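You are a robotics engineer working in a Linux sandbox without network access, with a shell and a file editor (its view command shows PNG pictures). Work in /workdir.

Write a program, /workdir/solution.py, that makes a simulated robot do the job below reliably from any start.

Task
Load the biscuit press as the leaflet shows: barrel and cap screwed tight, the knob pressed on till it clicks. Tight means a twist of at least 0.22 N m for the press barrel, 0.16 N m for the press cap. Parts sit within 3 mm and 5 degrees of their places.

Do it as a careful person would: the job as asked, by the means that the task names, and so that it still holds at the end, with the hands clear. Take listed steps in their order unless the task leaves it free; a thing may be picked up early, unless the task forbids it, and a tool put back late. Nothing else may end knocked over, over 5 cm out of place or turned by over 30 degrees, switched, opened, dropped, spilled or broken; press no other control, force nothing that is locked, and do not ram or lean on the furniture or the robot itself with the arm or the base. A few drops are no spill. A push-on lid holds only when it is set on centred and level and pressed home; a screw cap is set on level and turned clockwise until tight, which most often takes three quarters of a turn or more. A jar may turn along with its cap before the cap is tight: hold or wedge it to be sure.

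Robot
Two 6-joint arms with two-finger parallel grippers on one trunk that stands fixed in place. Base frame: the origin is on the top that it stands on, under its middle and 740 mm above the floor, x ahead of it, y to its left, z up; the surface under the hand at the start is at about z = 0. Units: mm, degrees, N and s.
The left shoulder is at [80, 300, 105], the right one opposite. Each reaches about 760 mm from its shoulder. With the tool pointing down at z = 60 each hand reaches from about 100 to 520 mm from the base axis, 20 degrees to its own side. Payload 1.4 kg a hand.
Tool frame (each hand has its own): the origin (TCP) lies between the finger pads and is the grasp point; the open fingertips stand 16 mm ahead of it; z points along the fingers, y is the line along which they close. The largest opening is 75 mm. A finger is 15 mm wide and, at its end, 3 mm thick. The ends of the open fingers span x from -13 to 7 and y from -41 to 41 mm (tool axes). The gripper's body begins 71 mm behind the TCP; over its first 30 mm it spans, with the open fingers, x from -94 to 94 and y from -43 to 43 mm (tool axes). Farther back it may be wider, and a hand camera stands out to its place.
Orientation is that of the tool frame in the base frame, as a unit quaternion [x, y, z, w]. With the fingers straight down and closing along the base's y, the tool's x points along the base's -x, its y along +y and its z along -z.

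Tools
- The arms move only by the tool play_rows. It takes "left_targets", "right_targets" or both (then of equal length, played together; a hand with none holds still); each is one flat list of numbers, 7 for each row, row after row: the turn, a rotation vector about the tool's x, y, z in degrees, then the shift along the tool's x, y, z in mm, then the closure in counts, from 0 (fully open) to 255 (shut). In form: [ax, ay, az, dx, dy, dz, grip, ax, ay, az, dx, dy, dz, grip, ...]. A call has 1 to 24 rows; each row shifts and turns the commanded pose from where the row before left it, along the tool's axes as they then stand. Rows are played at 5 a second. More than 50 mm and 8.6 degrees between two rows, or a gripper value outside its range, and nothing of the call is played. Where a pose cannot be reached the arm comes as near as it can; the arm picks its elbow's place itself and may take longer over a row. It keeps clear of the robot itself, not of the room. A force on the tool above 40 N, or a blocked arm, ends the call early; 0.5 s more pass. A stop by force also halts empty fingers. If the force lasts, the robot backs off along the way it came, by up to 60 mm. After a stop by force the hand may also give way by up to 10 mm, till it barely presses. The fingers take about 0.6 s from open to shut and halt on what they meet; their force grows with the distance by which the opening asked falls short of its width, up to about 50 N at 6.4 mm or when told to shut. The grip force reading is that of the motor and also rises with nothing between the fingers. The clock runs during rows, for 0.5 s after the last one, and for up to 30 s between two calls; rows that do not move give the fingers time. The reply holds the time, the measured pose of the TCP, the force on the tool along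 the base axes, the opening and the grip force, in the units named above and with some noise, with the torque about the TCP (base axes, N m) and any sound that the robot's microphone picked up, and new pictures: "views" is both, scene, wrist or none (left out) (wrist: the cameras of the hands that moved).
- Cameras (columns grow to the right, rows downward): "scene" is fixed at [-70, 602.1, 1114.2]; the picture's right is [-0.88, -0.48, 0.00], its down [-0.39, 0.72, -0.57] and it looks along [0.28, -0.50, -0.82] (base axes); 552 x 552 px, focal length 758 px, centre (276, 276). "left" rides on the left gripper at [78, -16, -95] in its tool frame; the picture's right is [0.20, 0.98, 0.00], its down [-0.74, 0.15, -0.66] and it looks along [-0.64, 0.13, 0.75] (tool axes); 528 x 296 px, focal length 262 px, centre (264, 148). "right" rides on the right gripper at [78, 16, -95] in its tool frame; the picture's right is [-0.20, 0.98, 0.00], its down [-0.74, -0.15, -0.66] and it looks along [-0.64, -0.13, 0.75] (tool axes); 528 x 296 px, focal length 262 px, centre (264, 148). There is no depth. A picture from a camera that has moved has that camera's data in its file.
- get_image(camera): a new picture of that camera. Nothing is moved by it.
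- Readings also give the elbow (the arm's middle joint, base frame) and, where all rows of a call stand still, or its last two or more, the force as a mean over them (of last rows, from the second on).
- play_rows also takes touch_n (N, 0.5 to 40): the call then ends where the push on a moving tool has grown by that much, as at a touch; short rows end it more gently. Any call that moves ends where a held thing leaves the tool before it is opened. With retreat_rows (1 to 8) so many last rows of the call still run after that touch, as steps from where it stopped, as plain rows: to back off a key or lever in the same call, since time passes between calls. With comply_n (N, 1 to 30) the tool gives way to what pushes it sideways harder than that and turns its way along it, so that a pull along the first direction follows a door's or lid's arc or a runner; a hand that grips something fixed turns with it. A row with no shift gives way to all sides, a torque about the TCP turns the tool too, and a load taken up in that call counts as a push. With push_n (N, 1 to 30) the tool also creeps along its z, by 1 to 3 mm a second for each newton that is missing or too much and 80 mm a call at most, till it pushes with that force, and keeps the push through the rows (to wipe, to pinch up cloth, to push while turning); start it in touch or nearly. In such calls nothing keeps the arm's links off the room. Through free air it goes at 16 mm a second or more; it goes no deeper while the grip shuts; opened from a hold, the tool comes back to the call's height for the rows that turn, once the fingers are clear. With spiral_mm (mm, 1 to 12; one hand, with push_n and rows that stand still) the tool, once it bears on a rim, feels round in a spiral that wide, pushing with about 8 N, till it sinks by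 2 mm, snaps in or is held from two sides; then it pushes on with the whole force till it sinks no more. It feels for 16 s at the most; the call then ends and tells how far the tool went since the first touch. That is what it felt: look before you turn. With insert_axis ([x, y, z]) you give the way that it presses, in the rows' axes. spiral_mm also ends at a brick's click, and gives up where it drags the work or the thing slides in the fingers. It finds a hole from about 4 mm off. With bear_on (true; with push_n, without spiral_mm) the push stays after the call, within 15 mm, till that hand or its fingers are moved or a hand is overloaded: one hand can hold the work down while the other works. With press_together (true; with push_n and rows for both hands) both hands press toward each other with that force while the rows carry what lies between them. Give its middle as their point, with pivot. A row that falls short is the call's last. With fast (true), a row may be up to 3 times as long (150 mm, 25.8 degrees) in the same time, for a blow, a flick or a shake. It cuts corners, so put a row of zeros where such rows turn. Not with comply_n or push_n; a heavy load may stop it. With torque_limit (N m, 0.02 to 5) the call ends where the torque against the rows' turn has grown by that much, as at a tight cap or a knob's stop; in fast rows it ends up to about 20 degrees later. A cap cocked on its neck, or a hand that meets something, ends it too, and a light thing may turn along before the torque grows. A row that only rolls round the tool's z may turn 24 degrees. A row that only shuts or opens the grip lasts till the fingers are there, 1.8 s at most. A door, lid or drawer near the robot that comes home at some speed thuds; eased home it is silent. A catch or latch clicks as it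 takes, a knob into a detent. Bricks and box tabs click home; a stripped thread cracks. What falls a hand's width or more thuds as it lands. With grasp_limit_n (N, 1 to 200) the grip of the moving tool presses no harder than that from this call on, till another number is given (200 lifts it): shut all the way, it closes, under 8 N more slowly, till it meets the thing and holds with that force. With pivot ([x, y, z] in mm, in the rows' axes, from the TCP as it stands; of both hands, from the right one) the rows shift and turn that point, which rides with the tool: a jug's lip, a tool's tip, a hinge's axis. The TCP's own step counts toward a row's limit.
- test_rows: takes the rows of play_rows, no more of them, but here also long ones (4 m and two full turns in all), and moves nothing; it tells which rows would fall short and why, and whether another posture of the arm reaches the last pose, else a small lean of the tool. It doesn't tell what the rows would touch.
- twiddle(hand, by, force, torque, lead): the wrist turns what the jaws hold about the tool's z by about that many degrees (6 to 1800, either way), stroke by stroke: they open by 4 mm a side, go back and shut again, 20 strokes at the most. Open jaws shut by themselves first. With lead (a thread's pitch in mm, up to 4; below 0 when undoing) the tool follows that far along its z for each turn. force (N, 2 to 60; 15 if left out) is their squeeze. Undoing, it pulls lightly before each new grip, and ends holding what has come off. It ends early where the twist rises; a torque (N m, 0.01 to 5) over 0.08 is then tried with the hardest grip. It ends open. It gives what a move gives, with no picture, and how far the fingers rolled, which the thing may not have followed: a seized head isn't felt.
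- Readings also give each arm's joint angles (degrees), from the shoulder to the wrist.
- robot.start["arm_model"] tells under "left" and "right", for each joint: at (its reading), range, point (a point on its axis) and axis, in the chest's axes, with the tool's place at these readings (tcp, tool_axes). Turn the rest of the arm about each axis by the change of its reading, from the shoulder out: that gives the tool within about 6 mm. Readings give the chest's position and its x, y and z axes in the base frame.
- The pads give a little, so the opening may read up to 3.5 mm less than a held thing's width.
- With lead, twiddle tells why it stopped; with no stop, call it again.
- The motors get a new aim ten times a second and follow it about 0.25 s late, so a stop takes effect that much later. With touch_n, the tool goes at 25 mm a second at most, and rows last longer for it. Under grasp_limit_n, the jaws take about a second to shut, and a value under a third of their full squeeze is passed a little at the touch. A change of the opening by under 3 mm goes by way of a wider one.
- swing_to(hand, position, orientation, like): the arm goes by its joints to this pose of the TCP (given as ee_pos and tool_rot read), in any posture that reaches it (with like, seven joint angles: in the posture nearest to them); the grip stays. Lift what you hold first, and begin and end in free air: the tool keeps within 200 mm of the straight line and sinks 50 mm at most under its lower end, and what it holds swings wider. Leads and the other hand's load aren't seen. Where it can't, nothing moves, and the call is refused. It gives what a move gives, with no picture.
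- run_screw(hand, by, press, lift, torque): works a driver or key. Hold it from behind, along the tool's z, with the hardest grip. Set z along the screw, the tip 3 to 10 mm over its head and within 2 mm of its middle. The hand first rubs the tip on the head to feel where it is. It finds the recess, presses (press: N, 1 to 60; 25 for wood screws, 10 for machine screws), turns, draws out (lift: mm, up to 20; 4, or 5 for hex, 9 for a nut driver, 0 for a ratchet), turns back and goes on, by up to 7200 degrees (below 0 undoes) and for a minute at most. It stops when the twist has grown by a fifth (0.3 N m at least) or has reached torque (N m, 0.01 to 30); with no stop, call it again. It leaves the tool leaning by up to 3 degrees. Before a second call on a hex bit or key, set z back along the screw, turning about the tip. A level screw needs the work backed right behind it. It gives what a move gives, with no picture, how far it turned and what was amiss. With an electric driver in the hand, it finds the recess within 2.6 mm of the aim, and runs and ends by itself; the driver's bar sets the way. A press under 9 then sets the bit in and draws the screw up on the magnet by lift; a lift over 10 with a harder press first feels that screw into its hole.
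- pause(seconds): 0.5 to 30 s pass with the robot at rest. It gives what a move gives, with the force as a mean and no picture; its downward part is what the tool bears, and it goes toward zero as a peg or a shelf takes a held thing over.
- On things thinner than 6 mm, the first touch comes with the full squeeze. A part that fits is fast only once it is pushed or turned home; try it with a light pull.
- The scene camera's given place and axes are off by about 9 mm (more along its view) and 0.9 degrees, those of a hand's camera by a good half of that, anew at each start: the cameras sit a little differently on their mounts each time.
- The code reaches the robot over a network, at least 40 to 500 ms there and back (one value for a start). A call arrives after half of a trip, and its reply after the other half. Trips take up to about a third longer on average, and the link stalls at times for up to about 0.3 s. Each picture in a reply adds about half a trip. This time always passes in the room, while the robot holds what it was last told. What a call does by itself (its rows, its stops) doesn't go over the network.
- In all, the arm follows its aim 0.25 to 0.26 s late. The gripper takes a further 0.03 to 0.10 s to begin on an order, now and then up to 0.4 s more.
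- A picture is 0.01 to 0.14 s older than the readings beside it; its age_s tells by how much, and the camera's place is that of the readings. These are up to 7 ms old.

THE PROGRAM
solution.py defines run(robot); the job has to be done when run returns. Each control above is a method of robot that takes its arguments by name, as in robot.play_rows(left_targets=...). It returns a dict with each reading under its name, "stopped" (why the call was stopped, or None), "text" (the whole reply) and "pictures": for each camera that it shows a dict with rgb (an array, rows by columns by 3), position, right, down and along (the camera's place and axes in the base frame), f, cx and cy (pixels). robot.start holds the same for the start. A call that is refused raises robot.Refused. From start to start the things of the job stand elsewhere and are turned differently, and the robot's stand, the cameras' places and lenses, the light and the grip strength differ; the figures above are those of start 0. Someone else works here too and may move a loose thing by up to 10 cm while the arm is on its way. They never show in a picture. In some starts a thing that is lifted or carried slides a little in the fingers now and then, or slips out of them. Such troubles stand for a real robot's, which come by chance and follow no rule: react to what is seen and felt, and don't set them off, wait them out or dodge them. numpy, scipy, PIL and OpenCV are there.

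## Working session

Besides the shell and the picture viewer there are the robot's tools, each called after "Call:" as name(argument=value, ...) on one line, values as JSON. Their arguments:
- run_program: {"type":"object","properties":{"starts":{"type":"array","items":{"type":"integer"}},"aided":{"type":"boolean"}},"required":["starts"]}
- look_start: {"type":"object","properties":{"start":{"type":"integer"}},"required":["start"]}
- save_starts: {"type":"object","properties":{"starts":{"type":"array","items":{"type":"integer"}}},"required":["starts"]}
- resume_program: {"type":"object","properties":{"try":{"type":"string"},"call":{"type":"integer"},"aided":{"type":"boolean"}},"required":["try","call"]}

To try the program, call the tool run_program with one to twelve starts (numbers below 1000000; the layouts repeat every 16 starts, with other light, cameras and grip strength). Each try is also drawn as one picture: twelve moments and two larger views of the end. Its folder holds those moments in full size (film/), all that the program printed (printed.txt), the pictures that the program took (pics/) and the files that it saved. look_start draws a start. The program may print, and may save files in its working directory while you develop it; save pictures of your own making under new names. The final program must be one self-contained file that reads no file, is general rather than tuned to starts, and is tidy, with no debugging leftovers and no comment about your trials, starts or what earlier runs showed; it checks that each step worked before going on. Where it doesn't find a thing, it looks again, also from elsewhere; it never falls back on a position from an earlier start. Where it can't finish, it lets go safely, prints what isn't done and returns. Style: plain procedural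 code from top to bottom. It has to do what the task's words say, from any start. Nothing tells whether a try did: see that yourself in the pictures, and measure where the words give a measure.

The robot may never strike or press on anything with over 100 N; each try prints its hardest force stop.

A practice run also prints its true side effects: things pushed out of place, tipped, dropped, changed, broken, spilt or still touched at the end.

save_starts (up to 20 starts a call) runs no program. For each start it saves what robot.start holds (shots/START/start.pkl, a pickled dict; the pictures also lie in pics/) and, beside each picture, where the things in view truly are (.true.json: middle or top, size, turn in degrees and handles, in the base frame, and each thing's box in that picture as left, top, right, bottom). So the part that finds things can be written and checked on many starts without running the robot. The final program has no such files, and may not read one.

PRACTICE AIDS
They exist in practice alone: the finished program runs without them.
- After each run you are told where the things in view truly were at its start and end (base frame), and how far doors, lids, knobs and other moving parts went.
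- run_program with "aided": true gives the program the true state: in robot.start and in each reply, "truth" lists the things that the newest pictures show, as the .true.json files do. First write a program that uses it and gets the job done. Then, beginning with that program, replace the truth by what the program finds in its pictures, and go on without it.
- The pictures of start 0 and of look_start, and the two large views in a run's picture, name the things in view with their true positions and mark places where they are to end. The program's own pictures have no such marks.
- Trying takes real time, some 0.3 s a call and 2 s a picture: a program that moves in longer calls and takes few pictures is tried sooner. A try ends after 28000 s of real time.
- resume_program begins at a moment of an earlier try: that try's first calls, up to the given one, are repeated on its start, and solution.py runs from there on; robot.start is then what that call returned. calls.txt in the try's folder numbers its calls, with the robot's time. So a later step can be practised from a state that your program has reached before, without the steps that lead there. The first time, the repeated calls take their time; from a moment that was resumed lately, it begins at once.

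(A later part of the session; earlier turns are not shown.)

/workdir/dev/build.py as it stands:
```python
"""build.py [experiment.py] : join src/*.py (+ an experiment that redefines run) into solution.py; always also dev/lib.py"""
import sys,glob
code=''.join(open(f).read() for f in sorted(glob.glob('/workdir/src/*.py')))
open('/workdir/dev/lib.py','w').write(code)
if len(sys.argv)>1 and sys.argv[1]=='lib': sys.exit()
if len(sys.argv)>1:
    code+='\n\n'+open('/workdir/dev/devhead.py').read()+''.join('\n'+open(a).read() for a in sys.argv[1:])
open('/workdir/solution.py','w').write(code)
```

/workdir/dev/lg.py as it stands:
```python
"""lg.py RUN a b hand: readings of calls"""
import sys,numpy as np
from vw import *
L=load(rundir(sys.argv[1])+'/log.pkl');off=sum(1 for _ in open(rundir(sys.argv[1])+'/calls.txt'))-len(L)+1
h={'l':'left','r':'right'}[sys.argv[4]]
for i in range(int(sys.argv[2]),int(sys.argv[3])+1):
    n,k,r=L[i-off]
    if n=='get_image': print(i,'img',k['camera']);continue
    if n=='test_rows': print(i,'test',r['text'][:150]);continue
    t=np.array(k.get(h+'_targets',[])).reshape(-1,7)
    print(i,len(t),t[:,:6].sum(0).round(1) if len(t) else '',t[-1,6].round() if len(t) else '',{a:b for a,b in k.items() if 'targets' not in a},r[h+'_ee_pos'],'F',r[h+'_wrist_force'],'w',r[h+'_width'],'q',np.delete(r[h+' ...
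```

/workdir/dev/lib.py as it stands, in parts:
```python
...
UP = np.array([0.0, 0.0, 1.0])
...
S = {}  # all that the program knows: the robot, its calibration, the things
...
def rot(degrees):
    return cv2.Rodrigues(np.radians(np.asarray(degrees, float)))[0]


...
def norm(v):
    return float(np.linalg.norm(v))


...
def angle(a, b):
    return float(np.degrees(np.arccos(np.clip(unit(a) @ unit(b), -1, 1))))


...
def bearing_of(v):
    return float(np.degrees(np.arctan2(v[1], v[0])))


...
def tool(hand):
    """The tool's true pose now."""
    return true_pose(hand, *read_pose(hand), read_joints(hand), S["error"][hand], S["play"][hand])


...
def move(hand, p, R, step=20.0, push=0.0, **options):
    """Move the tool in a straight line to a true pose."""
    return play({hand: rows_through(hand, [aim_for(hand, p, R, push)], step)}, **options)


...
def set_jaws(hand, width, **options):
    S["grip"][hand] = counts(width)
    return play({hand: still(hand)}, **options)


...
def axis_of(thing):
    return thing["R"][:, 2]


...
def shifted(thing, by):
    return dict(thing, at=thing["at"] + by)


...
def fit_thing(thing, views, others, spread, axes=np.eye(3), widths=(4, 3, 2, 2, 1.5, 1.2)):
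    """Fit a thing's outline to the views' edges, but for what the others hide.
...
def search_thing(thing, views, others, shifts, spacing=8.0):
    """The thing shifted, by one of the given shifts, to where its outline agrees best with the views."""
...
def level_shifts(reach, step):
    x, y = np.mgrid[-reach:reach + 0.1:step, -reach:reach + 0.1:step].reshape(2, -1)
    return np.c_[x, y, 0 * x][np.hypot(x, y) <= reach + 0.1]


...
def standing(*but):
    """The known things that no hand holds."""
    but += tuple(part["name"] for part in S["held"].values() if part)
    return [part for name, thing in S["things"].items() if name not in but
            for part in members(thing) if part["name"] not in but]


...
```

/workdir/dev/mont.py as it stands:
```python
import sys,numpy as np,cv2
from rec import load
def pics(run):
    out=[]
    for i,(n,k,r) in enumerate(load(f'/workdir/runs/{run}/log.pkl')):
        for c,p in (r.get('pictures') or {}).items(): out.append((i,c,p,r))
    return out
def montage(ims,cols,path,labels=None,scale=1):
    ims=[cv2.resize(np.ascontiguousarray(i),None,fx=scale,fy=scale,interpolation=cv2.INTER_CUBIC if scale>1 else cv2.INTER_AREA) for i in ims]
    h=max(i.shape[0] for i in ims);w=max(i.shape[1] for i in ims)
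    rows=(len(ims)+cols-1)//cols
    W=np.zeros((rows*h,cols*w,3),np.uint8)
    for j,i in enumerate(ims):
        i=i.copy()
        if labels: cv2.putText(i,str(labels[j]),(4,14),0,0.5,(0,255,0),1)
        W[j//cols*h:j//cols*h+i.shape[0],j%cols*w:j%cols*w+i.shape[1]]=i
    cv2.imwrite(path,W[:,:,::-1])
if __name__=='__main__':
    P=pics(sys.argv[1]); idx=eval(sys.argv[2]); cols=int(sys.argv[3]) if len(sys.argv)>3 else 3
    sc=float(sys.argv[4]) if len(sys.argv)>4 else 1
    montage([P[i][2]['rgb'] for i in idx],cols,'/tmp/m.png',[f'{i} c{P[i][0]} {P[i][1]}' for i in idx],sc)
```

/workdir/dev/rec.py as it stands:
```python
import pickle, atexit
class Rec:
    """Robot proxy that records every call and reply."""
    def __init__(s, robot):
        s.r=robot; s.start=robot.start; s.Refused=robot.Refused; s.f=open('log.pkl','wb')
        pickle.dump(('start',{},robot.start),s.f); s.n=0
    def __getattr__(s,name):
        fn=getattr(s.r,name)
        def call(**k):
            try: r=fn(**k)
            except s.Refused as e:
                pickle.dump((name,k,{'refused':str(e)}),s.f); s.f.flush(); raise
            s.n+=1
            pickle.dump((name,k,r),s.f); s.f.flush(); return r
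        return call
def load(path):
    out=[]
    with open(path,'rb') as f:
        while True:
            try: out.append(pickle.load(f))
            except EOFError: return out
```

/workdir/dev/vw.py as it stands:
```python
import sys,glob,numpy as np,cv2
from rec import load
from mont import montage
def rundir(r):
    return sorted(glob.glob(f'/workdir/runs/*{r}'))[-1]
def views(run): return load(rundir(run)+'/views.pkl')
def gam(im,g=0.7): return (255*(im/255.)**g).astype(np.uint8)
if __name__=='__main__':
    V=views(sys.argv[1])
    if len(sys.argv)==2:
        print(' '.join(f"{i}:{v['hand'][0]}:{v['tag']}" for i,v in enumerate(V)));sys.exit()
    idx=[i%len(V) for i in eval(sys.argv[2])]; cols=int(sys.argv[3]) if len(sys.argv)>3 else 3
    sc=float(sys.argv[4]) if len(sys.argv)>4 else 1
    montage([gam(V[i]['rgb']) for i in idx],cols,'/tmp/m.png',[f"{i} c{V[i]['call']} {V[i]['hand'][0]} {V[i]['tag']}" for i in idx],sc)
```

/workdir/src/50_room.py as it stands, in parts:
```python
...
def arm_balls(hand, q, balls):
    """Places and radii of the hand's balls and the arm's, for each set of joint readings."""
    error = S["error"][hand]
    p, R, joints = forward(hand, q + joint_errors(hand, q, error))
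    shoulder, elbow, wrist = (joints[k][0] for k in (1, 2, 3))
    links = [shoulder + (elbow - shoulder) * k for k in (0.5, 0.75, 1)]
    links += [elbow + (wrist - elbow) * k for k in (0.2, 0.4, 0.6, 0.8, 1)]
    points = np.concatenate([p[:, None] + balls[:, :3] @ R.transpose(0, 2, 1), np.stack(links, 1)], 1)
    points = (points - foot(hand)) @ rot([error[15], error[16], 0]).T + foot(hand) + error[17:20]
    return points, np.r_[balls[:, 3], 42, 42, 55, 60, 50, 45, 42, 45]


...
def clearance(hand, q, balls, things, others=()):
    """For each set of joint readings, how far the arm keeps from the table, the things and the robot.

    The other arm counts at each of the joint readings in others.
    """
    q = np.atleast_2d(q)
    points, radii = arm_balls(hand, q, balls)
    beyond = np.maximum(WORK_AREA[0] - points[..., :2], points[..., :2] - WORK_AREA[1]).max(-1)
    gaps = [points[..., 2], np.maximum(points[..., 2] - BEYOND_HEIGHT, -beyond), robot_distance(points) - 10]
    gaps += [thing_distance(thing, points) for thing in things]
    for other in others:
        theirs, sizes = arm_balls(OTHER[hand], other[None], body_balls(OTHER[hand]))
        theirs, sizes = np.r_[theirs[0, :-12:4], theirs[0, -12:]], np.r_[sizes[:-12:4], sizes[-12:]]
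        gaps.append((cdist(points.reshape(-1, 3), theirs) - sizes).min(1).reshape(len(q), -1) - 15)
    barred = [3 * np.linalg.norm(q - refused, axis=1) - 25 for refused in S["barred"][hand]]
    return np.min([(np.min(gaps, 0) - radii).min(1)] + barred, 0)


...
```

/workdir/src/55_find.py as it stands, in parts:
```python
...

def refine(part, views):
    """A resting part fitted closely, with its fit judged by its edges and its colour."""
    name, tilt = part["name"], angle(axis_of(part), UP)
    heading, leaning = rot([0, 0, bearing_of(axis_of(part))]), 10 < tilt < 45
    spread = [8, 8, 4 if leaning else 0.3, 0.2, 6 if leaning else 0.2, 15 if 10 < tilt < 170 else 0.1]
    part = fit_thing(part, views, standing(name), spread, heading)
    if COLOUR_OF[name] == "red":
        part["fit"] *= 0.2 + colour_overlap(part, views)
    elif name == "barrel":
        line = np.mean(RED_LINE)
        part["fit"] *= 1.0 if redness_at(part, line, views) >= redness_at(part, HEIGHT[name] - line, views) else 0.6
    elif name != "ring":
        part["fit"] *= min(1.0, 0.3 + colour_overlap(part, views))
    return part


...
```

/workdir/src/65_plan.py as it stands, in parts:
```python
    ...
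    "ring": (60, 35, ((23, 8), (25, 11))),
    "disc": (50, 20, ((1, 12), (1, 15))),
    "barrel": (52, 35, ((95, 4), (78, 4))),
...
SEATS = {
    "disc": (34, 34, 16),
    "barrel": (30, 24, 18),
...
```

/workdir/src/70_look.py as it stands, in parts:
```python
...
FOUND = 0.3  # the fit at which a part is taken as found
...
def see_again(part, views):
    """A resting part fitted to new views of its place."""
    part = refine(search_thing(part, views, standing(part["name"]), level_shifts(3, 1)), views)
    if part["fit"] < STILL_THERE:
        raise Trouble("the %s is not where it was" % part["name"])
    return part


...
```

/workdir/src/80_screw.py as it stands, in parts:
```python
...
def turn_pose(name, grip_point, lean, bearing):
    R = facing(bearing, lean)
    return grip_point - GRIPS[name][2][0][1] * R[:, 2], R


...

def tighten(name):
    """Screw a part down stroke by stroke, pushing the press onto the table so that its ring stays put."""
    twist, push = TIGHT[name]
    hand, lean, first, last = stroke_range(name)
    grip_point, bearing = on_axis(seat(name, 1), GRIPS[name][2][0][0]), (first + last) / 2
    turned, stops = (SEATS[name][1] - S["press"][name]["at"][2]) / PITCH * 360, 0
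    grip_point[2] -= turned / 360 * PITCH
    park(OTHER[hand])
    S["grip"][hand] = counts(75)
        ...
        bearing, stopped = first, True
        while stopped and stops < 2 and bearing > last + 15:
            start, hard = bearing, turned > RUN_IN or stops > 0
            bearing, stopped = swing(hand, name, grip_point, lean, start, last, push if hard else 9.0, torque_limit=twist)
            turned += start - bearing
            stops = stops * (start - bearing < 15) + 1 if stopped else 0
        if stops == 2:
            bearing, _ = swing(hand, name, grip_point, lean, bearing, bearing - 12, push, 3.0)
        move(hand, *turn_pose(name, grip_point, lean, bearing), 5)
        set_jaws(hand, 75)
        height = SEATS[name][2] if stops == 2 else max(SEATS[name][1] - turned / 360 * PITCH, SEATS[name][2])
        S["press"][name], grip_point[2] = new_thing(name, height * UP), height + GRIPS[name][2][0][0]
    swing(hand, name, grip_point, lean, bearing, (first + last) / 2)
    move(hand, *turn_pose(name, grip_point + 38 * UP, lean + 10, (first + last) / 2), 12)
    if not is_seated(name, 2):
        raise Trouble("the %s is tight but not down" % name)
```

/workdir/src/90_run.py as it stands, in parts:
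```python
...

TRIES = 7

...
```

```bash
cd /workdir/dev; python3 - <<'E'
import re
p='/workdir/src/50_room.py';s=open(p).read()
s=s.replace("for k in (0.5, 0.75, 1)]","for k in (0.75, 1)]").replace("42, 42, 55, 60, 50, 45, 42, 45]","42, 55, 60, 50, 45, 42, 45]")
s=s.replace("np.r_[theirs[0, :-12:4], theirs[0, -12:]], np.r_[sizes[:-12:4], sizes[-12:]]","np.r_[theirs[0, :-14:4], theirs[0, -14:]], np.r_[sizes[:-14:4], sizes[-14:]]")
open(p,'w').write(s)
E
python3 build.py lib; OMP_NUM_THREADS=1 python3 t13.py;  grep -v "stops so far: 1, the hardest at 40 N$\|every row is in" ../runs/028_start51/dev.txt | cut -c1-200 | sed -n '10,200p' | awk 'NR<32 || /seated|TROUBLE|=====/'; python3 lg.py 028_start51 74 80 l | cut -c1-200
```

```text
028_start52 {'left': [], 'right': []} [171.5  59.6   0.1]
left (array([ 18., -16., 107.,  78.,  77., -56.]), 'room 10', [(89, 'robot', -7), (104, 'beyond', -11), (128, 'barrel', -137)])
right (array([-12., -32.,  90.,  83.,  92.,   2.]), 'room 5', [(76, 'robot', -7), (110, 'beyond', -7), (230, 'table', -7)])
left 0 34.892382108215045 -165.10761789178497
goal (array([67., -0., 95., 71., 89.,  1.]), 'room 17', [(15, 'barrel', -224), (69, 'robot', -105), (83, 'beyond', -133)])
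park (array([-15., -32.,  98.,  74.,  90.,   0.]), 'room 11', [(73, 'robot', -7), (107, 'beyond', -7), (227, 'table', -7)])
5 5
028_start56 {'left': [], 'right': []} [207.4 -52.2   0.3]
left (array([-16., -32.,  88.,  84.,  90.,  -0.]), 'room 4', [(77, 'robot', -7), (110, 'beyond', -7), (230, 'table', -7)])
right (array([ 53., -20., 124.,  74.,  75., -86.]), 'room 14', [(20, 'barrel', -161), (52, 'beyond', -110), (63, 'robot', -106)])
right 0 159.26135371933822 -40.7386462806618
goal (array([58.,  5., 90., 76., 88., -6.]), 'room 12', [(19, 'barrel', -224), (99, 'robot', -7), (106, 'beyond', -11)])
park (array([-15., -32.,  98.,  74.,  90.,   0.]), 'room 11', [(76, 'robot', -7), (109, 'beyond', -7), (228, 'cap', -222)])
5 5
[29]   barrel [346.8 -22.   -0. ] tilt 0.1@3 fit 0.41
[29]   plunger [ 227.8 -133.2   18.3] tilt 0.0@89 fit 0.59
[29] ===== put ring t=50 real=131
[37]   best_fits ['16l', '17l'] ring [234.8  13.5   0.2] tilt 0.1@171 fit 0.66 | next [(180, 0.23)]
[37]   move left cost 3.3 lean -0 world 0 to ring [244.  76.   0.] tilt 0.0@0 fit 0.00
[41]    again ['18l'] ring fit 0.61 d [-0.3  0.4  0.4]
[43]    again ['19l'] ring fit 0.60 d [0.  0.1 0.3]
[45]    again ['20l'] ring fit 0.58 d [-0.   0.1  0. ]
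[48]    in hand ['21l'] held [-1.2  0.2 30.7] lean -0.7 y-0.4 fit 0.52
[50]    robot: stopped in row 9 (left hand): the held thing left the tool; the commanded pose is now the measured one
[50] TROUBLE the ring slipped out of the fingers < check_hold play try_travel travel bring set_down put_in_place keep_trying run fit 0.52
[53] ===== put ring t=118 real=169
[62]   best_fits ['22l', '23l'] ring [189.8 131.2  30.1] tilt 180.0@102 fit 0.10 | next [(0, 0.06)]
[62]   best_fits ['22l', '23l'] ring [224.4  73.1   0.1] tilt 0.1@-161 fit 0.65 | next [(180, 0.33), (0, 0.22)]
[69]   best_fits ['24l', '25l'] ring [224.4  73.1   0.2] tilt 0.0@173 fit 0.66 | next [(180, 0.26)]
[69]   move left cost 3.3 lean -0 world 0 to ring [244.  76.   0.] tilt 0.0@0 fit 0.00
[72]    again ['26l'] ring fit 0.60 d [-0.3  0.   0.5]
[74]    again ['27l'] ring fit 0.61 d [-0.2  0.2  0.3]
[77]    again ['28l'] ring fit 0.57 d [-0.1 -0.  -0.2]
[78]    robot: stops so far: 1, the hardest at 40 N / stopped in row 1 (left hand): the force on the tool passed its limit at 40 N (the readings are from after the stop); the commanded pose is now the
[80]    in hand ['29l'] held [-3.7 -0.4 35.8] lean -1.3 y-0.2 fit 0.55
[83]    in hand ['30l'] held [-3.5  0.4 35.4] lean -1.1 y-0.2 fit 0.56
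[95]   best_fits ['31l', '32l'] ring [243.7  75.6   0.4] tilt 0.1@141 fit 0.67 | next [(180, 0.27)]
[95] ===== put disc t=172 real=213
[102]   best_fits ['33l', '34l'] disc [190.  215.9  30. ] tilt 0.0@-166 fit 0.58 | next [(0, np.float64(0.29))]
[102]   move left cost 1.4 lean -0 world 0 to press
[106]    again ['35l'] disc fit 0.49 d [ 0.5  0.1 -0.1]
[108]    again ['36l'] disc fit 0.48 d [-0.1 -0.  -0.1]
[112]    again ['37l'] disc fit 0.47 d [-0.1  0.  -0.1]
[115]    in hand ['38l'] held [-0.7  0.3 12.5] lean 0.0 y-0.1 fit 0.43
[122]    in hand ['40l', '41r'] held [-0.3  0.5 11.7] lean -1.7 y-0.3 fit 0.45
[136]    seated ['44l', '45r'] disc 0.77 disc [247.2  80.1  17.9] tilt 1.6@169 fit 0.40 ring [247.7  79.2   0.7]
[136] ===== put barrel t=217 real=261
[187]    seated ['57l', '58r'] barrel 0.07 barrel [250.2  81.3  23.8] tilt 0.2@-44 fit 0.39 ring [250.3  81.    0.1]
[187] ===== tighten barrel t=275 real=313
[243] TROUBLE the barrel is tight but not down < tighten keep_trying run fit 0.36
[244] ===== tighten barrel t=396 real=432
[247] TROUBLE the ring is not where it was < see_again see_press tighten keep_trying run fit 0.13
[248] ===== tighten barrel t=400 real=436
[251] TROUBLE the ring is not where it was < see_again see_press tighten keep_trying run fit 0.14
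[251] TROUBLE the barrel could not be fitted < keep_trying run fit 0.14
[252] TROUBLE the left arm has no free way < travel park clear_hand run fit 0.14
[252] TROUBLE the left arm has no free way < travel park clear_hand run fit 0.14
[252] TROUBLE the left arm has no free way < travel park clear_hand run fit 0.14
74 img left
75 3 [ 0.   0.1  0.   1.3 -0.4 20. ] 0.0 {} [229.5, 58.1, 33.6] F [0.5, -0.2, 0.4] w 74.9 q [ 54  15 108  54  89  -1] 
76 1 [-0.1  0.3 -0.1  1.6 -0.4  0.6] 0.0 {} [227.7, 59.9, 32.0] F [0.4, 0.3, 0.0] w 74.9 q [ 55  15 109  54  89   0] 
77 img left
78 1 [0. 0. 0. 0. 0. 0.] 255.0 {'grasp_limit_n': 35} [228.2, 59.9, 32.1] F [0.7, -0.4, 1.2] w 59.7 q [ 55  15 109  53  89   0] stopped in row 1 (left hand): the force on the tool passed its limit at 4
79 3 [ -0.    0.2   0.2  -0.3  -0.4 -35.4] 255.0 {} [226.9, 62.8, 63.0] F [-1.2, 1.8, -1.3] w 59.3 q [ 54  13 104  61  89   0] 
80 img left
```

```bash
cd /workdir/dev; grep -v "stops so far: 1, the hardest at 40 N$\|every row is in" ../runs/028_start51/dev.txt | cut -c1-200 | sed -n '/tighten barrel t=275/,/251/p'; grep -v "every row is in" ../runs/028_start54/dev.txt | cut -c1-200 | sed -n '/tighten barrel/,$p' | head -60; python3 vw.py 028_start51 "[-5,-4,-3,-2,-1]" 3 0.8
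```

```text
[187] ===== tighten barrel t=275 real=313
[194]    again ['59l'] ring fit 0.36 d [-0.5  0.4  0.2]
[207]    swing left lean 0 push 9.0 turned 199 of 200 stop False z 121.1 F [0.3 1.  6.1] Tz 0.04 w 50.9
[216]    swing left lean 0 push 9.0 turned 199 of 200 stop False z 119.6 F [ 1.1 -0.4  7.8] Tz 0.05 w 51.3
[225]    swing left lean 0 push 9.0 turned 199 of 200 stop False z 117.9 F [-0.6  0.6  6.6] Tz 0.05 w 50.9
[234]    robot: stops so far: 1, the hardest at 40 N / stopped in row 20 (left hand): the torque grew by the amount asked; the commanded pose is now the measured one
[234]    swing left lean 0 push 27.0 turned 136 of 200 stop True z 116.7 F [-0.4 -0.2 -0.1] Tz 0.0 w 50.9
[236]    robot: stops so far: 1, the hardest at 40 N / stopped in row 3 (left hand): the torque grew by the amount asked; the commanded pose is now the measured one
[236]    swing left lean 0 push 27.0 turned 1 of 64 stop True z 116.5 F [-0.4  1.   4.5] Tz 0.01 w 50.9
[238]    swing left lean 0 push 27.0 turned 9 of 12 stop False z 113.5 F [-0.8  1.9 22.6] Tz 0.15 w 50.9
[243] TROUBLE the barrel is tight but not down < tighten keep_trying run fit 0.36
[244] ===== tighten barrel t=396 real=432
[247] TROUBLE the ring is not where it was < see_again see_press tighten keep_trying run fit 0.13
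[248] ===== tighten barrel t=400 real=436
[251] TROUBLE the ring is not where it was < see_again see_press tighten keep_trying run fit 0.14
[134] ===== tighten barrel t=213 real=260
[140]    again ['47l'] ring fit 0.40 d [-0.1  0.5  0.1]
[148]    swing left lean 0 push 9.0 turned 199 of 200 stop False z 120.9 F [0.  0.2 8. ] Tz 0.05 w 51.1
[157]    swing left lean 0 push 9.0 turned 199 of 200 stop False z 119.6 F [ 2.4 -0.3  7.4] Tz 0.04 w 51.1
[167]    swing left lean 0 push 9.0 turned 199 of 200 stop False z 117.8 F [ 1.  -3.3  8. ] Tz 0.09 w 51.1
[175]    robot: stopped in row 23 (left hand): the torque grew by the amount asked; the commanded pose is now the measured one
[175]    swing left lean 0 push 27.0 turned 154 of 200 stop True z 115.8 F [ 0.1  1.1 -0.5] Tz -0.02 w 51.1
[177]    robot: stopped in row 3 (left hand): the torque grew by the amount asked; the commanded pose is now the measured one
[177]    swing left lean 0 push 27.0 turned 5 of 46 stop True z 115.6 F [-0.4  0.8 -0.3] Tz 0.0 w 51.1
[179]    swing left lean 0 push 27.0 turned 9 of 12 stop False z 110.7 F [ 0.8  2.3 22.9] Tz 0.26 w 51.1
[191]    again ['48l', '49l'] ring fit 0.34 d [ 0.7  6.1 -0.4]
[191]    seated ['48l', '49l'] barrel 1.29 barrel [182.3  40.6  14.8] tilt 0.2@33 fit 0.34 ring [182.7  40.5  -0.3]
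[191] TROUBLE the barrel is tight but not down < tighten keep_trying run fit 0.34
[191] ===== tighten barrel t=336 real=383
[195]    again ['50l'] ring fit 0.37 d [1.2 3.6 0. ]
[203]    robot: stopped in row 4 (left hand): the torque grew by the amount asked; the commanded pose is now the measured one
[203]    swing left lean 0 push 27.0 turned 16 of 200 stop True z 117.7 F [-1.   0.3  3.7] Tz 0.02 w 51.1
[205]    robot: stopped in row 4 (left hand): the torque grew by the amount asked; the commanded pose is now the measured one
[205]    swing left lean 0 push 27.0 turned 19 of 184 stop True z 116.9 F [ 1.  -1.7  5.8] Tz 0.0 w 51.1
[207]    robot: stopped in row 3 (left hand): the torque grew by the amount asked; the commanded pose is now the measured one
[207]    swing left lean 0 push 27.0 turned 13 of 165 stop True z 117.0 F [ 0.4 -1.  -0.1] Tz 0.01 w 51.1
[209]    swing left lean 0 push 27.0 turned 9 of 12 stop False z 112.2 F [-2.   0.5 23.9] Tz 0.43 w 51.1
[221]    again ['51l', '52l'] ring fit 0.49 d [2.1 4.9 0.1]
[221]    seated ['51l', '52l'] barrel 0.09 barrel [185.8  49.3  17.8] tilt 0.3@-9 fit 0.45 ring [186.   49.   -0.2]
[221] ===== put plain roll t=395 real=426
[228]   best_fits ['53l', '54l'] plain roll [128.9 218.4  -0. ] tilt 0.1@-37 fit 0.57 | next [(90, np.float64(0.25)), (90, np.float64(0.2))]
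[228]   move right cost 4.8 lean 40 world 40 to press
[231] TROUBLE the right arm has no free way < travel take put_in_place keep_trying run fit 0.12
[232] ===== put plain roll t=422 real=445
[240]   best_fits ['55l', '56l'] plain roll [128.9 218.2   0. ] tilt 0.1@-30 fit 0.63 | next [(90, 0.27), (90, 0.22)]
[240]   move right cost 3.2 lean 40 world 40 to press
[248]    again ['57r'] plain roll fit 0.31 d [ 0.4 -0.7  0.3]
[250]    again ['58r'] plain roll fit 0.21 d [ 0.1 -0.2  0.1]
[256] TROUBLE the plain roll is not where it was < see_again take put_in_place keep_trying run fit 0.11
[258] ===== put plain roll t=468 real=473
[268]   best_fits ['60l', '61l'] plain roll [128.8 218.2   0. ] tilt 0.1@-27 fit 0.63 | next [(90, 0.26), (90, 0.22)]
[268]   move right cost 4.0 lean 40 world 40 to press
[277]    again ['62r'] plain roll fit 0.30 d [ 0.4 -0.6  0.3]
[279]    again ['63r'] plain roll fit 0.20 d [ 0.1 -0.2  0. ]
[282] TROUBLE the plain roll is not where it was < see_again take put_in_place keep_trying run fit 0.11
[282] TROUBLE the plain roll could not be fitted < keep_trying run fit 0.11
[290] END t=532 real=511
```

View /tmp/m.png

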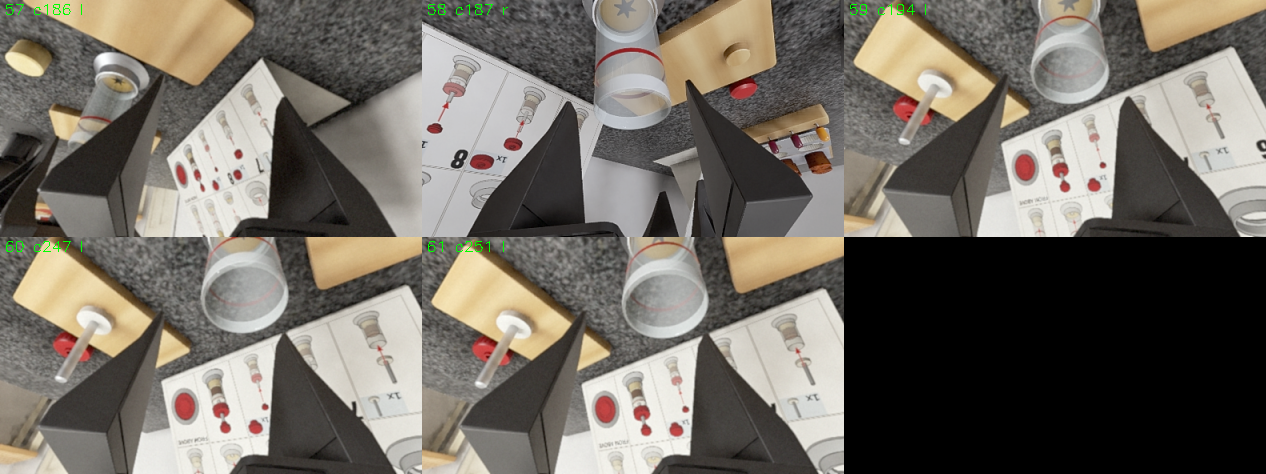

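```bash
cd /workdir/dev; python3 lg.py 028_start54 172 183 l | cut -c1-220;  python3 lg.py 028_start51 231 243 l | cut -c1-220; python3 - <<'E'
from vw import *
for run in ('028_start54','028_start51','028_start56','028_start55'):
    V=views(run);last=None
    for i,v in enumerate(V):
        t={x['name']:x for x in v['truth'] or []}
        r=[x for n,x in t.items() if 'ring' in n and 'press' in n or n=='ring']
        if r:
            s=str({k:r[0][k] for k in r[0] if k in('middle','turn')})
            if s!=last: print(run,i,v['call'],s)
            last=s
E
```

```text
172 3 [ -0.   -0.  -22.1   0.2  -0.1  -0.8] 0.0 {} [181.4, 16.8, 125.2] F [0.8, -1.5, 0.7] w 74.9 q [ 58   4 101  72  88  89] 
173 1 [0. 0. 0. 0. 0. 0.] 255.0 {'grasp_limit_n': 200} [181.6, 16.6, 125.5] F [0.8, -0.8, -0.1] w 51.1 q [ 58   4 101  72  88  89] 
174 14 [-12.9  -7.3   0.9 -19.7  32.5  53.3] 255.0 {} [180.8, 19.9, 119.7] F [-0.6, -1.6, 25.1] w 51.1 q [ 58   4 102  72  89  90] 
175 24 [ 2.000e+01  1.000e-01  1.758e+02  1.300e+00 -7.570e+01 -2.200e+00] 255.0 {'torque_limit': 0.33} [180.1, 18.9, 120.0] F [0.1, 1.1, -0.5] w 51.1 q [ 72  10  94  73  88 -50] stopped in row 23 (left hand): the torque
176 10 [  8.4   1.3  -1.   -1.8 -16.   45.4] 255.0 {} [176.7, 17.6, 115.9] F [0.2, 1.5, 23.2] w 51.1 q [ 73  11  94  72  88 -50] 
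177 7 [  5.8   0.5  45.2   4.8 -24.3   4.6] 255.0 {'torque_limit': 0.33} [179.4, 23.6, 119.6] F [-0.4, 0.8, -0.3] w 51.1 q [ 73  10  95  74  89 -54] stopped in row 3 (left hand): the torque grew by the amount asked; the 
178 10 [  8.5  -0.4  -1.   -6.5 -14.2  45.3] 255.0 {} [176.0, 21.3, 115.4] F [-1.1, 2.7, 23.5] w 51.1 q [ 73  11  95  74  88 -54] 
179 5 [ 1.5  0.2 11.8  1.4 -6.   1. ] 255.0 {} [178.5, 25.3, 114.7] F [0.8, 2.3, 22.9] w 51.1 q [ 74   9  97  74  89 -62] 
180 12 [-11.3   0.3  -2.    1.7  23.5 -50.2] 255.0 {} [181.4, 24.4, 119.5] F [-0.5, 1.0, 0.0] w 51.1 q [ 74   9  96  74  90 -62] 
181 1 [0. 0. 0. 0. 0. 0.] 0.0 {} [177.9, 16.9, 117.9] F [0.7, 0.0, -0.9] w 74.9 q [ 73   9  96  72  88 -62] 
182 1 [ 0. -0. -0.  0. -0.  1.] 0.0 {} [178.9, 14.2, 117.9] F [-0.1, -0.1, -0.2] w 74.9 q [ 73   9  96  72  88 -62] 
183 9 [ -0.4   0.2 -67.4   1.9   1.1   0.7] 0.0 {} [176.9, 13.1, 118.5] F [0.0, -1.8, 0.8] w 74.9 q [67 14 89 72 87 -2] 
231 1 [ 0.   0.1 -0.4 -1.7 -0.   0.5] 0.0 {} [254.9, 69.7, 122.1] F [-0.8, 0.7, -1.6] w 74.9 q [ 41   3 102  72  89  89] 
232 1 [0. 0. 0. 0. 0. 0.] 255.0 {'grasp_limit_n': 200} [254.5, 69.9, 122.0] F [-1.2, -0.7, 0.5] w 50.9 q [ 41   3 102  72  89  89] 
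233 13 [-12.2  -7.    0.9 -18.4  30.1  51.9] 255.0 {} [252.1, 73.5, 116.1] F [-0.5, -0.8, 23.9] w 50.9 q [ 41   4 103  72  89  88] 
234 24 [ 20.    0.2 176.    0.4 -75.7  -1.7] 255.0 {'torque_limit': 0.33} [252.0, 72.9, 117.5] F [-0.4, -0.2, -0.1] w 50.9 q [ 54  12  93  74  89 -34] stopped in row 20 (left hand): the torque grew by the amount asked; t
235 10 [ 5.4  1.8 -1.1 -5.1 -5.2 44.8] 255.0 {} [252.1, 71.4, 113.7] F [-2.0, 2.0, 25.4] w 50.9 q [ 54  12  93  73  88 -35] 
236 9 [  7.9   0.9  62.8   6.9 -31.8   5.5] 255.0 {'torque_limit': 0.33} [251.1, 77.9, 117.1] F [-0.4, 1.0, 4.5] w 50.9 q [ 54  12  93  74  90 -35] stopped in row 3 (left hand): the torque grew by the amount asked; the c
237 10 [  5.5   0.5  -1.  -10.7  -4.6  44.4] 255.0 {} [251.2, 76.9, 114.0] F [-2.2, 2.8, 22.7] w 50.9 q [ 54  13  93  75  89 -35] 
238 5 [ 1.3  0.2 11.8  1.3 -5.   0.7] 255.0 {} [252.3, 80.8, 113.9] F [-0.8, 1.9, 22.6] w 50.9 q [ 55  12  94  75  90 -44] 
239 10 [ -8.2  -2.1  -2.9   0.5  13.8 -47.9] 255.0 {} [254.1, 77.5, 117.6] F [-0.1, 1.1, 0.5] w 50.9 q [ 55  12  94  75  90 -43] 
240 1 [0. 0. 0. 0. 0. 0.] 0.0 {} [256.7, 66.8, 116.1] F [-0.7, 0.6, -0.2] w 74.9 q [ 54  12  93  72  88 -43] 
241 1 [ 0. -0. -0.  0. -0.  1.] 0.0 {} [257.6, 64.2, 116.0] F [2.1, -2.1, 0.1] w 74.9 q [ 55  12  94  72  88 -43] 
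242 7 [ -0.3   0.1 -45.8   1.5   0.8   0.2] 0.0 {} [255.4, 63.4, 116.3] F [-0.8, 0.3, 0.5] w 74.9 q [50 14 91 72 88 -3] 
243 4 [ -0.3 -10.1   0.1  -4.8  -0.1 -39.6] 0.0 {} [258.1, 63.4, 154.8] F [1.2, -0.9, 1.1] w 74.9 q [49  5 92 70 87 -2] 
028_start54 0 4 {}
028_start51 0 4 {}
028_start56 0 4 {}
028_start55 0 4 {}
```

```bash
cd /workdir/dev; cat ov.py | head -30; python3 vw.py 028_start54 "[57,58,59,64]" 2 1
```

```text
"""ov.py RUN idx crop scale : crops round the centre"""
from offl import *
import sys
V=views(sys.argv[1]);idx=eval(sys.argv[2]);x0,y0,x1,y1=eval(sys.argv[3]) if len(sys.argv)>3 else (114,0,414,230);sc=float(sys.argv[4]) if len(sys.argv)>4 else 1.6
montage([cv2.resize(gam(V[i]['rgb'],0.8)[y0:y1,x0:x1],None,fx=sc,fy=sc,interpolation=cv2.INTER_CUBIC) for i in idx],int(sys.argv[5]) if len(sys.argv)>5 else 3,'/tmp/m.png',[str(i) for i in idx],1)
```

View /tmp/m.png

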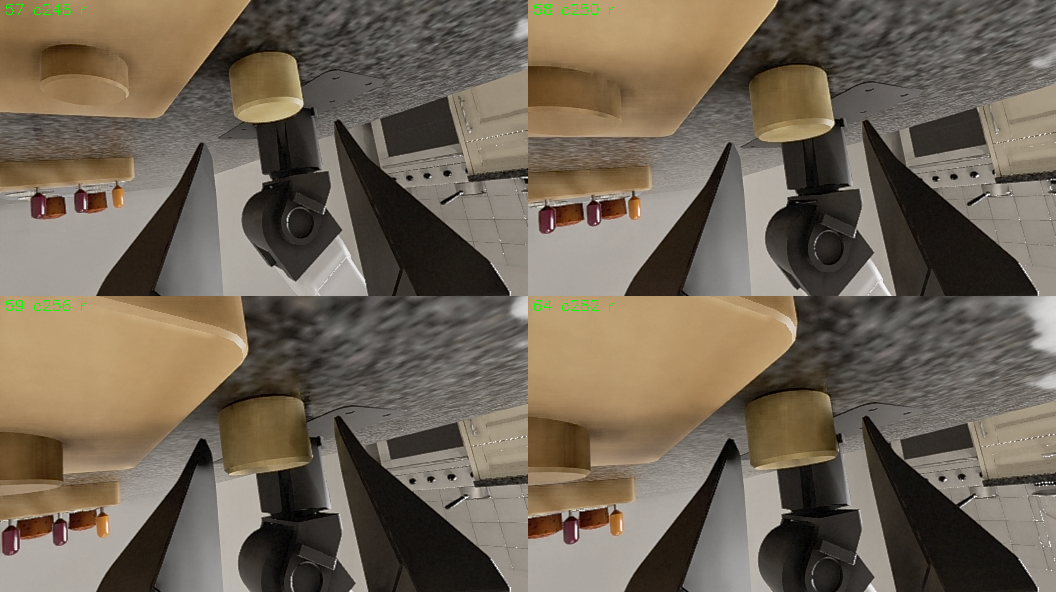

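```bash
cd /workdir/dev; grep -v "every row is in" ../runs/028_start53/dev.txt | cut -c1-170 | sed -n '/put disc/,$p' | head -50; for r in "79 82" "99 104" "131 137"; do python3 lg.py 028_start53 $r l | cut -c1-200; done
```

```text
[63] ===== put disc t=142 real=197
[70]   best_fits ['25l', '26l'] disc [244.9 237.8  29.7] tilt 0.0@139 fit 0.62 | next [(0, np.float64(0.22))]
[70]   move left cost 1.4 lean -0 world 0 to press
[74]    again ['27l'] disc fit 0.49 d [-0.  0.  0.]
[76]    again ['28l'] disc fit 0.50 d [-0.1 -0.1 -0. ]
[80]    again ['29l'] disc fit 0.48 d [0.1 0.  0. ]
[82]    robot: stopped in row 3 (left hand): the held thing left the tool; the commanded pose is now the measured one
[82] TROUBLE the disc slipped out of the fingers < check_hold play move take put_in_place keep_trying run fit 0.48
[84] ===== put disc t=178 real=220
[90]   best_fits ['30l', '31l'] disc [245.7 238.3  30.1] tilt 0.0@-37 fit 0.58 | next [(0, np.float64(0.25))]
[90]   move left cost 1.5 lean -0 world 0 to press
[94]    again ['32l'] disc fit 0.49 d [-0.1  0.  -0. ]
[96]    again ['33l'] disc fit 0.49 d [ 0.  -0.1 -0. ]
[99]    again ['34l'] disc fit 0.49 d [-0.1 -0.  -0. ]
[102]    in hand ['35l'] held [-0.8  0.  18.5] lean 1.5 y-0.0 fit 0.45
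[104]    robot: stopped in row 6 (left hand): the held thing left the tool; the commanded pose is now the measured one
[104] TROUBLE the disc slipped out of the fingers < check_hold play try_travel travel bring insert put_in_place keep_trying run fit 0.46
[106] ===== put disc t=212 real=249
[114]   best_fits ['36l', '37l'] disc [304.2  99.2   0.1] tilt 0.0@-39 fit 0.02 | next [(0, np.float64(0.02))]
[114]   best_fits ['36l', '37l'] disc [344.6 128.2   0.2] tilt 0.0@-53 fit 0.68 | next [(0, np.float64(0.26))]
[121]   best_fits ['38l', '39l'] disc [344.7 128.5   0.3] tilt 0.0@-162 fit 0.67 | next [(0, np.float64(0.29))]
[121]   move left cost 5.2 lean -0 world 0 to press
[126]    again ['40l'] disc fit 0.55 d [0.1 0.1 0.2]
[128]    again ['41l'] disc fit 0.55 d [ 0.2 -0.1  0.2]
[131]    again ['42l'] disc fit 0.56 d [-0.2  0.1  0.3]
[135]    in hand ['43l'] held [ 0.2  0.2 16.5] lean -1.1 y-0.2 fit 0.49
[137]    robot: stopped in row 11 (left hand): the held thing left the tool; the commanded pose is now the measured one
[137] TROUBLE the disc slipped out of the fingers < check_hold play try_travel travel bring insert put_in_place keep_trying run fit 0.49
[137] TROUBLE the disc could not be fitted < keep_trying run fit 0.49
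[142] END t=276 real=294
79 1 [-0.  -0.4  0.3  0.5 -1.2  0.1] 10.0 {} [232.3, 238.8, 42.2] F [0.6, 0.2, -0.7] w 72.1 q [ 19  -3 127  59  88  -4] 
80 img left
81 1 [0. 0. 0. 0. 0. 0.] 255.0 {'grasp_limit_n': 20} [232.4, 238.8, 42.2] F [1.0, 0.6, 1.4] w 48.6 q [ 19  -3 128  59  88  -4] 
82 3 [  0.1  -0.    0.2   1.1  -2.2 -34.7] 255.0 {} [232.5, 238.3, 76.3] F [2.5, -0.2, 1.3] w 23.5 q [ 19  -5 122  67  88  -4] stopped in row 3 (left hand): the held thing left the tool; the commanded
99 img left
100 1 [0. 0. 0. 0. 0. 0.] 255.0 {'grasp_limit_n': 20} [233.3, 239.4, 43.6] F [0.7, 0.1, -0.7] w 48.9 q [ 18  -3 127  59  88  -1] 
101 3 [ -0.1  -0.    0.2   1.8  -2.3 -34.9] 255.0 {} [233.3, 238.5, 76.0] F [0.6, -0.1, -1.1] w 48.6 q [ 18  -4 121  68  88  -1] 
102 img left
103 test every row is in reach
104 13 [   2.7    0.9   21.5  -14.9 -209.8   21.3] 255.0 {} [286.0, 117.7, 117.4] F [-1.0, 0.6, -0.9] w 32.9 q [ 34  -1 107  59  85  13] stopped in row 6 (left hand): the held thing left the tool; the
131 img left
132 1 [ 0.3  0.   0.1 -0.8 -0.4  4.6] 10.0 {} [331.7, 134.5, 15.6] F [-1.1, 0.0, 5.2] w 74.5 q [ 34  25 100  59  87 -34] 
133 1 [0. 0. 0. 0. 0. 0.] 255.0 {'grasp_limit_n': 20} [332.1, 134.2, 15.6] F [0.7, -0.8, 3.8] w 48.9 q [ 34  25 100  58  87 -34] 
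134 4 [ -0.3   0.   -0.    1.3  -1.9 -39.5] 255.0 {} [331.1, 135.8, 45.1] F [0.5, 0.1, -1.5] w 48.9 q [ 34  24  95  66  87 -34] 
135 img left
136 test every row is in reach
137 18 [  -5.9    1.4  -30.8   14.5 -166.5   -9.9] 255.0 {} [269.6, 70.0, 134.0] F [-1.4, 1.1, -1.7] w 22.7 q [ 45   6  95  66  82 -13] stopped in row 11 (left hand): the held thing left the tool; the
```

```bash
cd /workdir/dev; for d in ../runs/026* ../runs/028*; do echo "$(basename $d): $(grep -E 'in hand|===== put|slipped' $d/dev.txt | sed -E 's/.*===== put ([a-z ]+) t=.*/| \1/; s/.*held \[ *([-0-9.]+) +([-0-9.]+) +([-0-9.]+) *\] lean ([-0-9.]+).*/(\1,\3,\4)/; s/.*slipped.*/SLIP/' | tr '\n' ' ')"; done | cut -c1-900
```

```text
026_start50: | ring (-0.1,30.4,-0.7) (-0.,30.4,-0.7) | disc (-2.4,12.7,-1.8) (-0.9,12.,-0.4) (-0.7,12.3,-0.5) | barrel (27.9,78.5,20.2) (27.,79.4,20.1) | plain roll (21.1,13.5,70.2) (20.8,14.8,69.2) (20.9,14.6,68.9) | cocoa roll (-4.6,29.4,-9.5) (-5.7,29.9,-10.9) | plunger (26.7,76.7,18.7) (25.8,78.1,19.7) (25.8,78.2,20.3) | cap (7.5,18.,40.0) (13.,16.,43.7) (12.6,16.,43.1) (11.6,16.7,42.9) | knob (4.6,23.,28.5) (5.1,22.5,29.2) (4.7,22.3,28.4) 
026_start51: | ring (-0.6,31.,-0.6) (-0.4,31.1,-0.3) | disc (-0.7,12.5,-0.2) (-0.,11.7,-1.6) | barrel (25.8,74.4,20.1) (25.7,74.9,20.1) (25.6,74.8,20.0) | plain roll (7.3,26.8,20.6) (6.7,28.,20.5) (6.3,28.2,20.2) | cocoa roll | cocoa roll | cocoa roll 
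026_start52: | ring (3.9,35.,9.5) (3.9,34.8,9.5) | disc (-0.6,11.7,-0.5) | disc | disc 
026_start53: | ring (1.3,30.2,-0.5) (1.,30.6,-0.3) | disc (-1.2,12.2,10.2) (-1.3,11.9,8.2) | barrel (26.9,76.6,20.2) (26.8,77.1,20.2) | plain roll (7.4,27.2,19.9) (7.1,28.6,20.8) (7.3,28.6,20.6) | cocoa roll (22.7,8.2,79.4) (21.3,8.9,78.6) (21.8,8.6,79.0) | cocoa roll (21.4,9.5,77.9) (21.4,8.9,79.1) | cocoa roll (21.3,9.6,78.7) (21.3,9.5,79.1) (22.8,9.2,79.4) 
028_start51: | ring (-1.2,30.7,-0.7) SLIP | ring (-3.7,35.8,-1.3) (-3.5,35.4,-1.1) | disc (-0.7,12.5,0.0) (-0.3,11.7,-1.7) (-0.7,12.3,-2.5) | barrel (26.5,75.3,19.8) (26.4,75.6,19.9) (26.1,75.9,19.8) 
028_start52: | ring SLIP | ring (4.4,33.9,9.4) (4.3,34.8,9.4) | disc (-2.7,12.2,-2.1) (-1.4,11.3,-1.5) (-1.1,11.,-1.7) | barrel (26.,76.6,20.2) (26.,76.9,19.8) (25.8,77.,20.0) 
028_start53: | ring (-0.4,30.9,-0.8) (-0.4,30.6,-0.6) | disc SLIP | disc (-0.8,18.5,1.5) SLIP | disc (0.2,16.5,-1.1) SLIP 
028_start54: | ring (-0.7,30.7,-0.7) (-0.8,30.7,-0.8) | disc (-1.2,11.8,-1.0) (-0.7,10.9,-0.1) | barrel (26.,75.9,20.3) (26.,75.8,19.9) | plain roll | plain roll | plain roll 
028_start55: | ring (0.1,29.5,-0.5) (0.1,29.7,-0.6) | disc (-1.4,13.3,-1.0) (-0.6,12.4,-2.9) | barrel (-81.3,48.6,-60.7) (-83.4,53.,-60.4) | plain roll (-16.,22.1,-48.1) (-16.6,21.,-49.8) | cocoa roll (7.6,30.1,19.9) (8.4,30.9,19.1) | plunger (39.4,70.9,29.5) (38.9,71.4,28.2) | cap (4.6,21.4,29.6) (5.3,20.2,29.4) (6.4,19.3,30.2) | knob (7.5,21.,30.2) (7.4,21.1,30.3) (8.3,20.6,30.4) 
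028_start56: | ring (0.4,30.6,-0.3) (0.2,30.6,-0.5) | disc (0.8,10.8,9.6) (0.5,12.,9.3) | barrel (78.2,3.1,90.1) (78.2,2.7,90.3) (-51.1,64.5,-40.4) (-51.2,65.2,-39.7) (-51.4,65.5,-39.7) 
```

```bash
cd /workdir/dev; python3 - <<'E'
def sub(f,a,b):
    p='/workdir/src/'+f;s=open(p).read();assert s.count(a)==1,(f,a,s.count(a));open(p,'w').write(s.replace(a,b))
sub('55_find.py','''def refine(part, views):
    """A resting part fitted closely, with its fit judged by its edges and its colour."""
    name, tilt = part["name"], angle(axis_of(part), UP)
    heading, leaning = rot([0, 0, bearing_of(axis_of(part))]), 10 < tilt < 45
    spread = [8, 8, 4 if leaning else 0.3, 0.2, 6 if leaning else 0.2, 15 if 10 < tilt < 170 else 0.1]
    part = fit_thing(part, views, standing(name), spread, heading)
''','''def fit_resting(part, views):
    """A part fitted closely to the views' edges, in the ways in which it can move as it rests."""
    tilt = angle(axis_of(part), UP)
    heading, leaning = rot([0, 0, bearing_of(axis_of(part))]), 10 < tilt < 45
    spread = [8, 8, 4 if leaning else 0.3, 0.2, 6 if leaning else 0.2, 15 if 10 < tilt < 170 else 0.1]
    return fit_thing(part, views, standing(part["name"]), spread, heading)


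def refine(part, views):
    """A resting part fitted closely, with its fit judged by its edges and its colour."""
    name, part = part["name"], fit_resting(part, views)
''')
sub('70_look.py','''    part = refine(search_thing(part, views, standing(part["name"]), level_shifts(3, 1)), views)
''','''    near, wide = (fit_resting(search_thing(part, views, standing(part["name"]), shifts), views)
                  for shifts in (level_shifts(3, 1), level_shifts(16, 1.5)))
    part = wide if wide["fit"] > max(near["fit"] + 0.06, FOUND) else near
''')
sub('65_plan.py','"disc": (50, 20, ((1, 12), (1, 15))),','"disc": (50, 20, ((1, 7), (1, 15))),')
sub('65_plan.py','"disc": (34, 34, 16),','"disc": (40, 40, 16),')
sub('80_screw.py','''        move(hand, *turn_pose(name, grip_point, lean, bearing), 5)
        set_jaws(hand, 75)
''','''        ease_off(hand, name, grip_point, lean, bearing)
''')
sub('80_screw.py','''def tighten(name):''','''def ease_off(hand, name, grip_point, lean, bearing):
    """Take off the push and let go; where the press has crept, the hand and the grip point follow it first."""
    p, R = turn_pose(name, grip_point, lean, bearing)
    move(hand, p, R, 5)
    crept = (tool(hand)[0] - p) * [1, 1, 0]
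    if norm(crept) > 3:
        grip_point += crept
        S["things"]["ring"] = shifted(S["things"]["ring"], crept)
        move(hand, p + crept, R, 5)
    set_jaws(hand, 75)


def tighten(name):''')
sub('90_run.py','TRIES = 7','TRIES = 10')
E
sed -i 's/^TRIES=3/TRIES=5/' trace.py; python3 build.py trace.py
```

```text
(no output)
```

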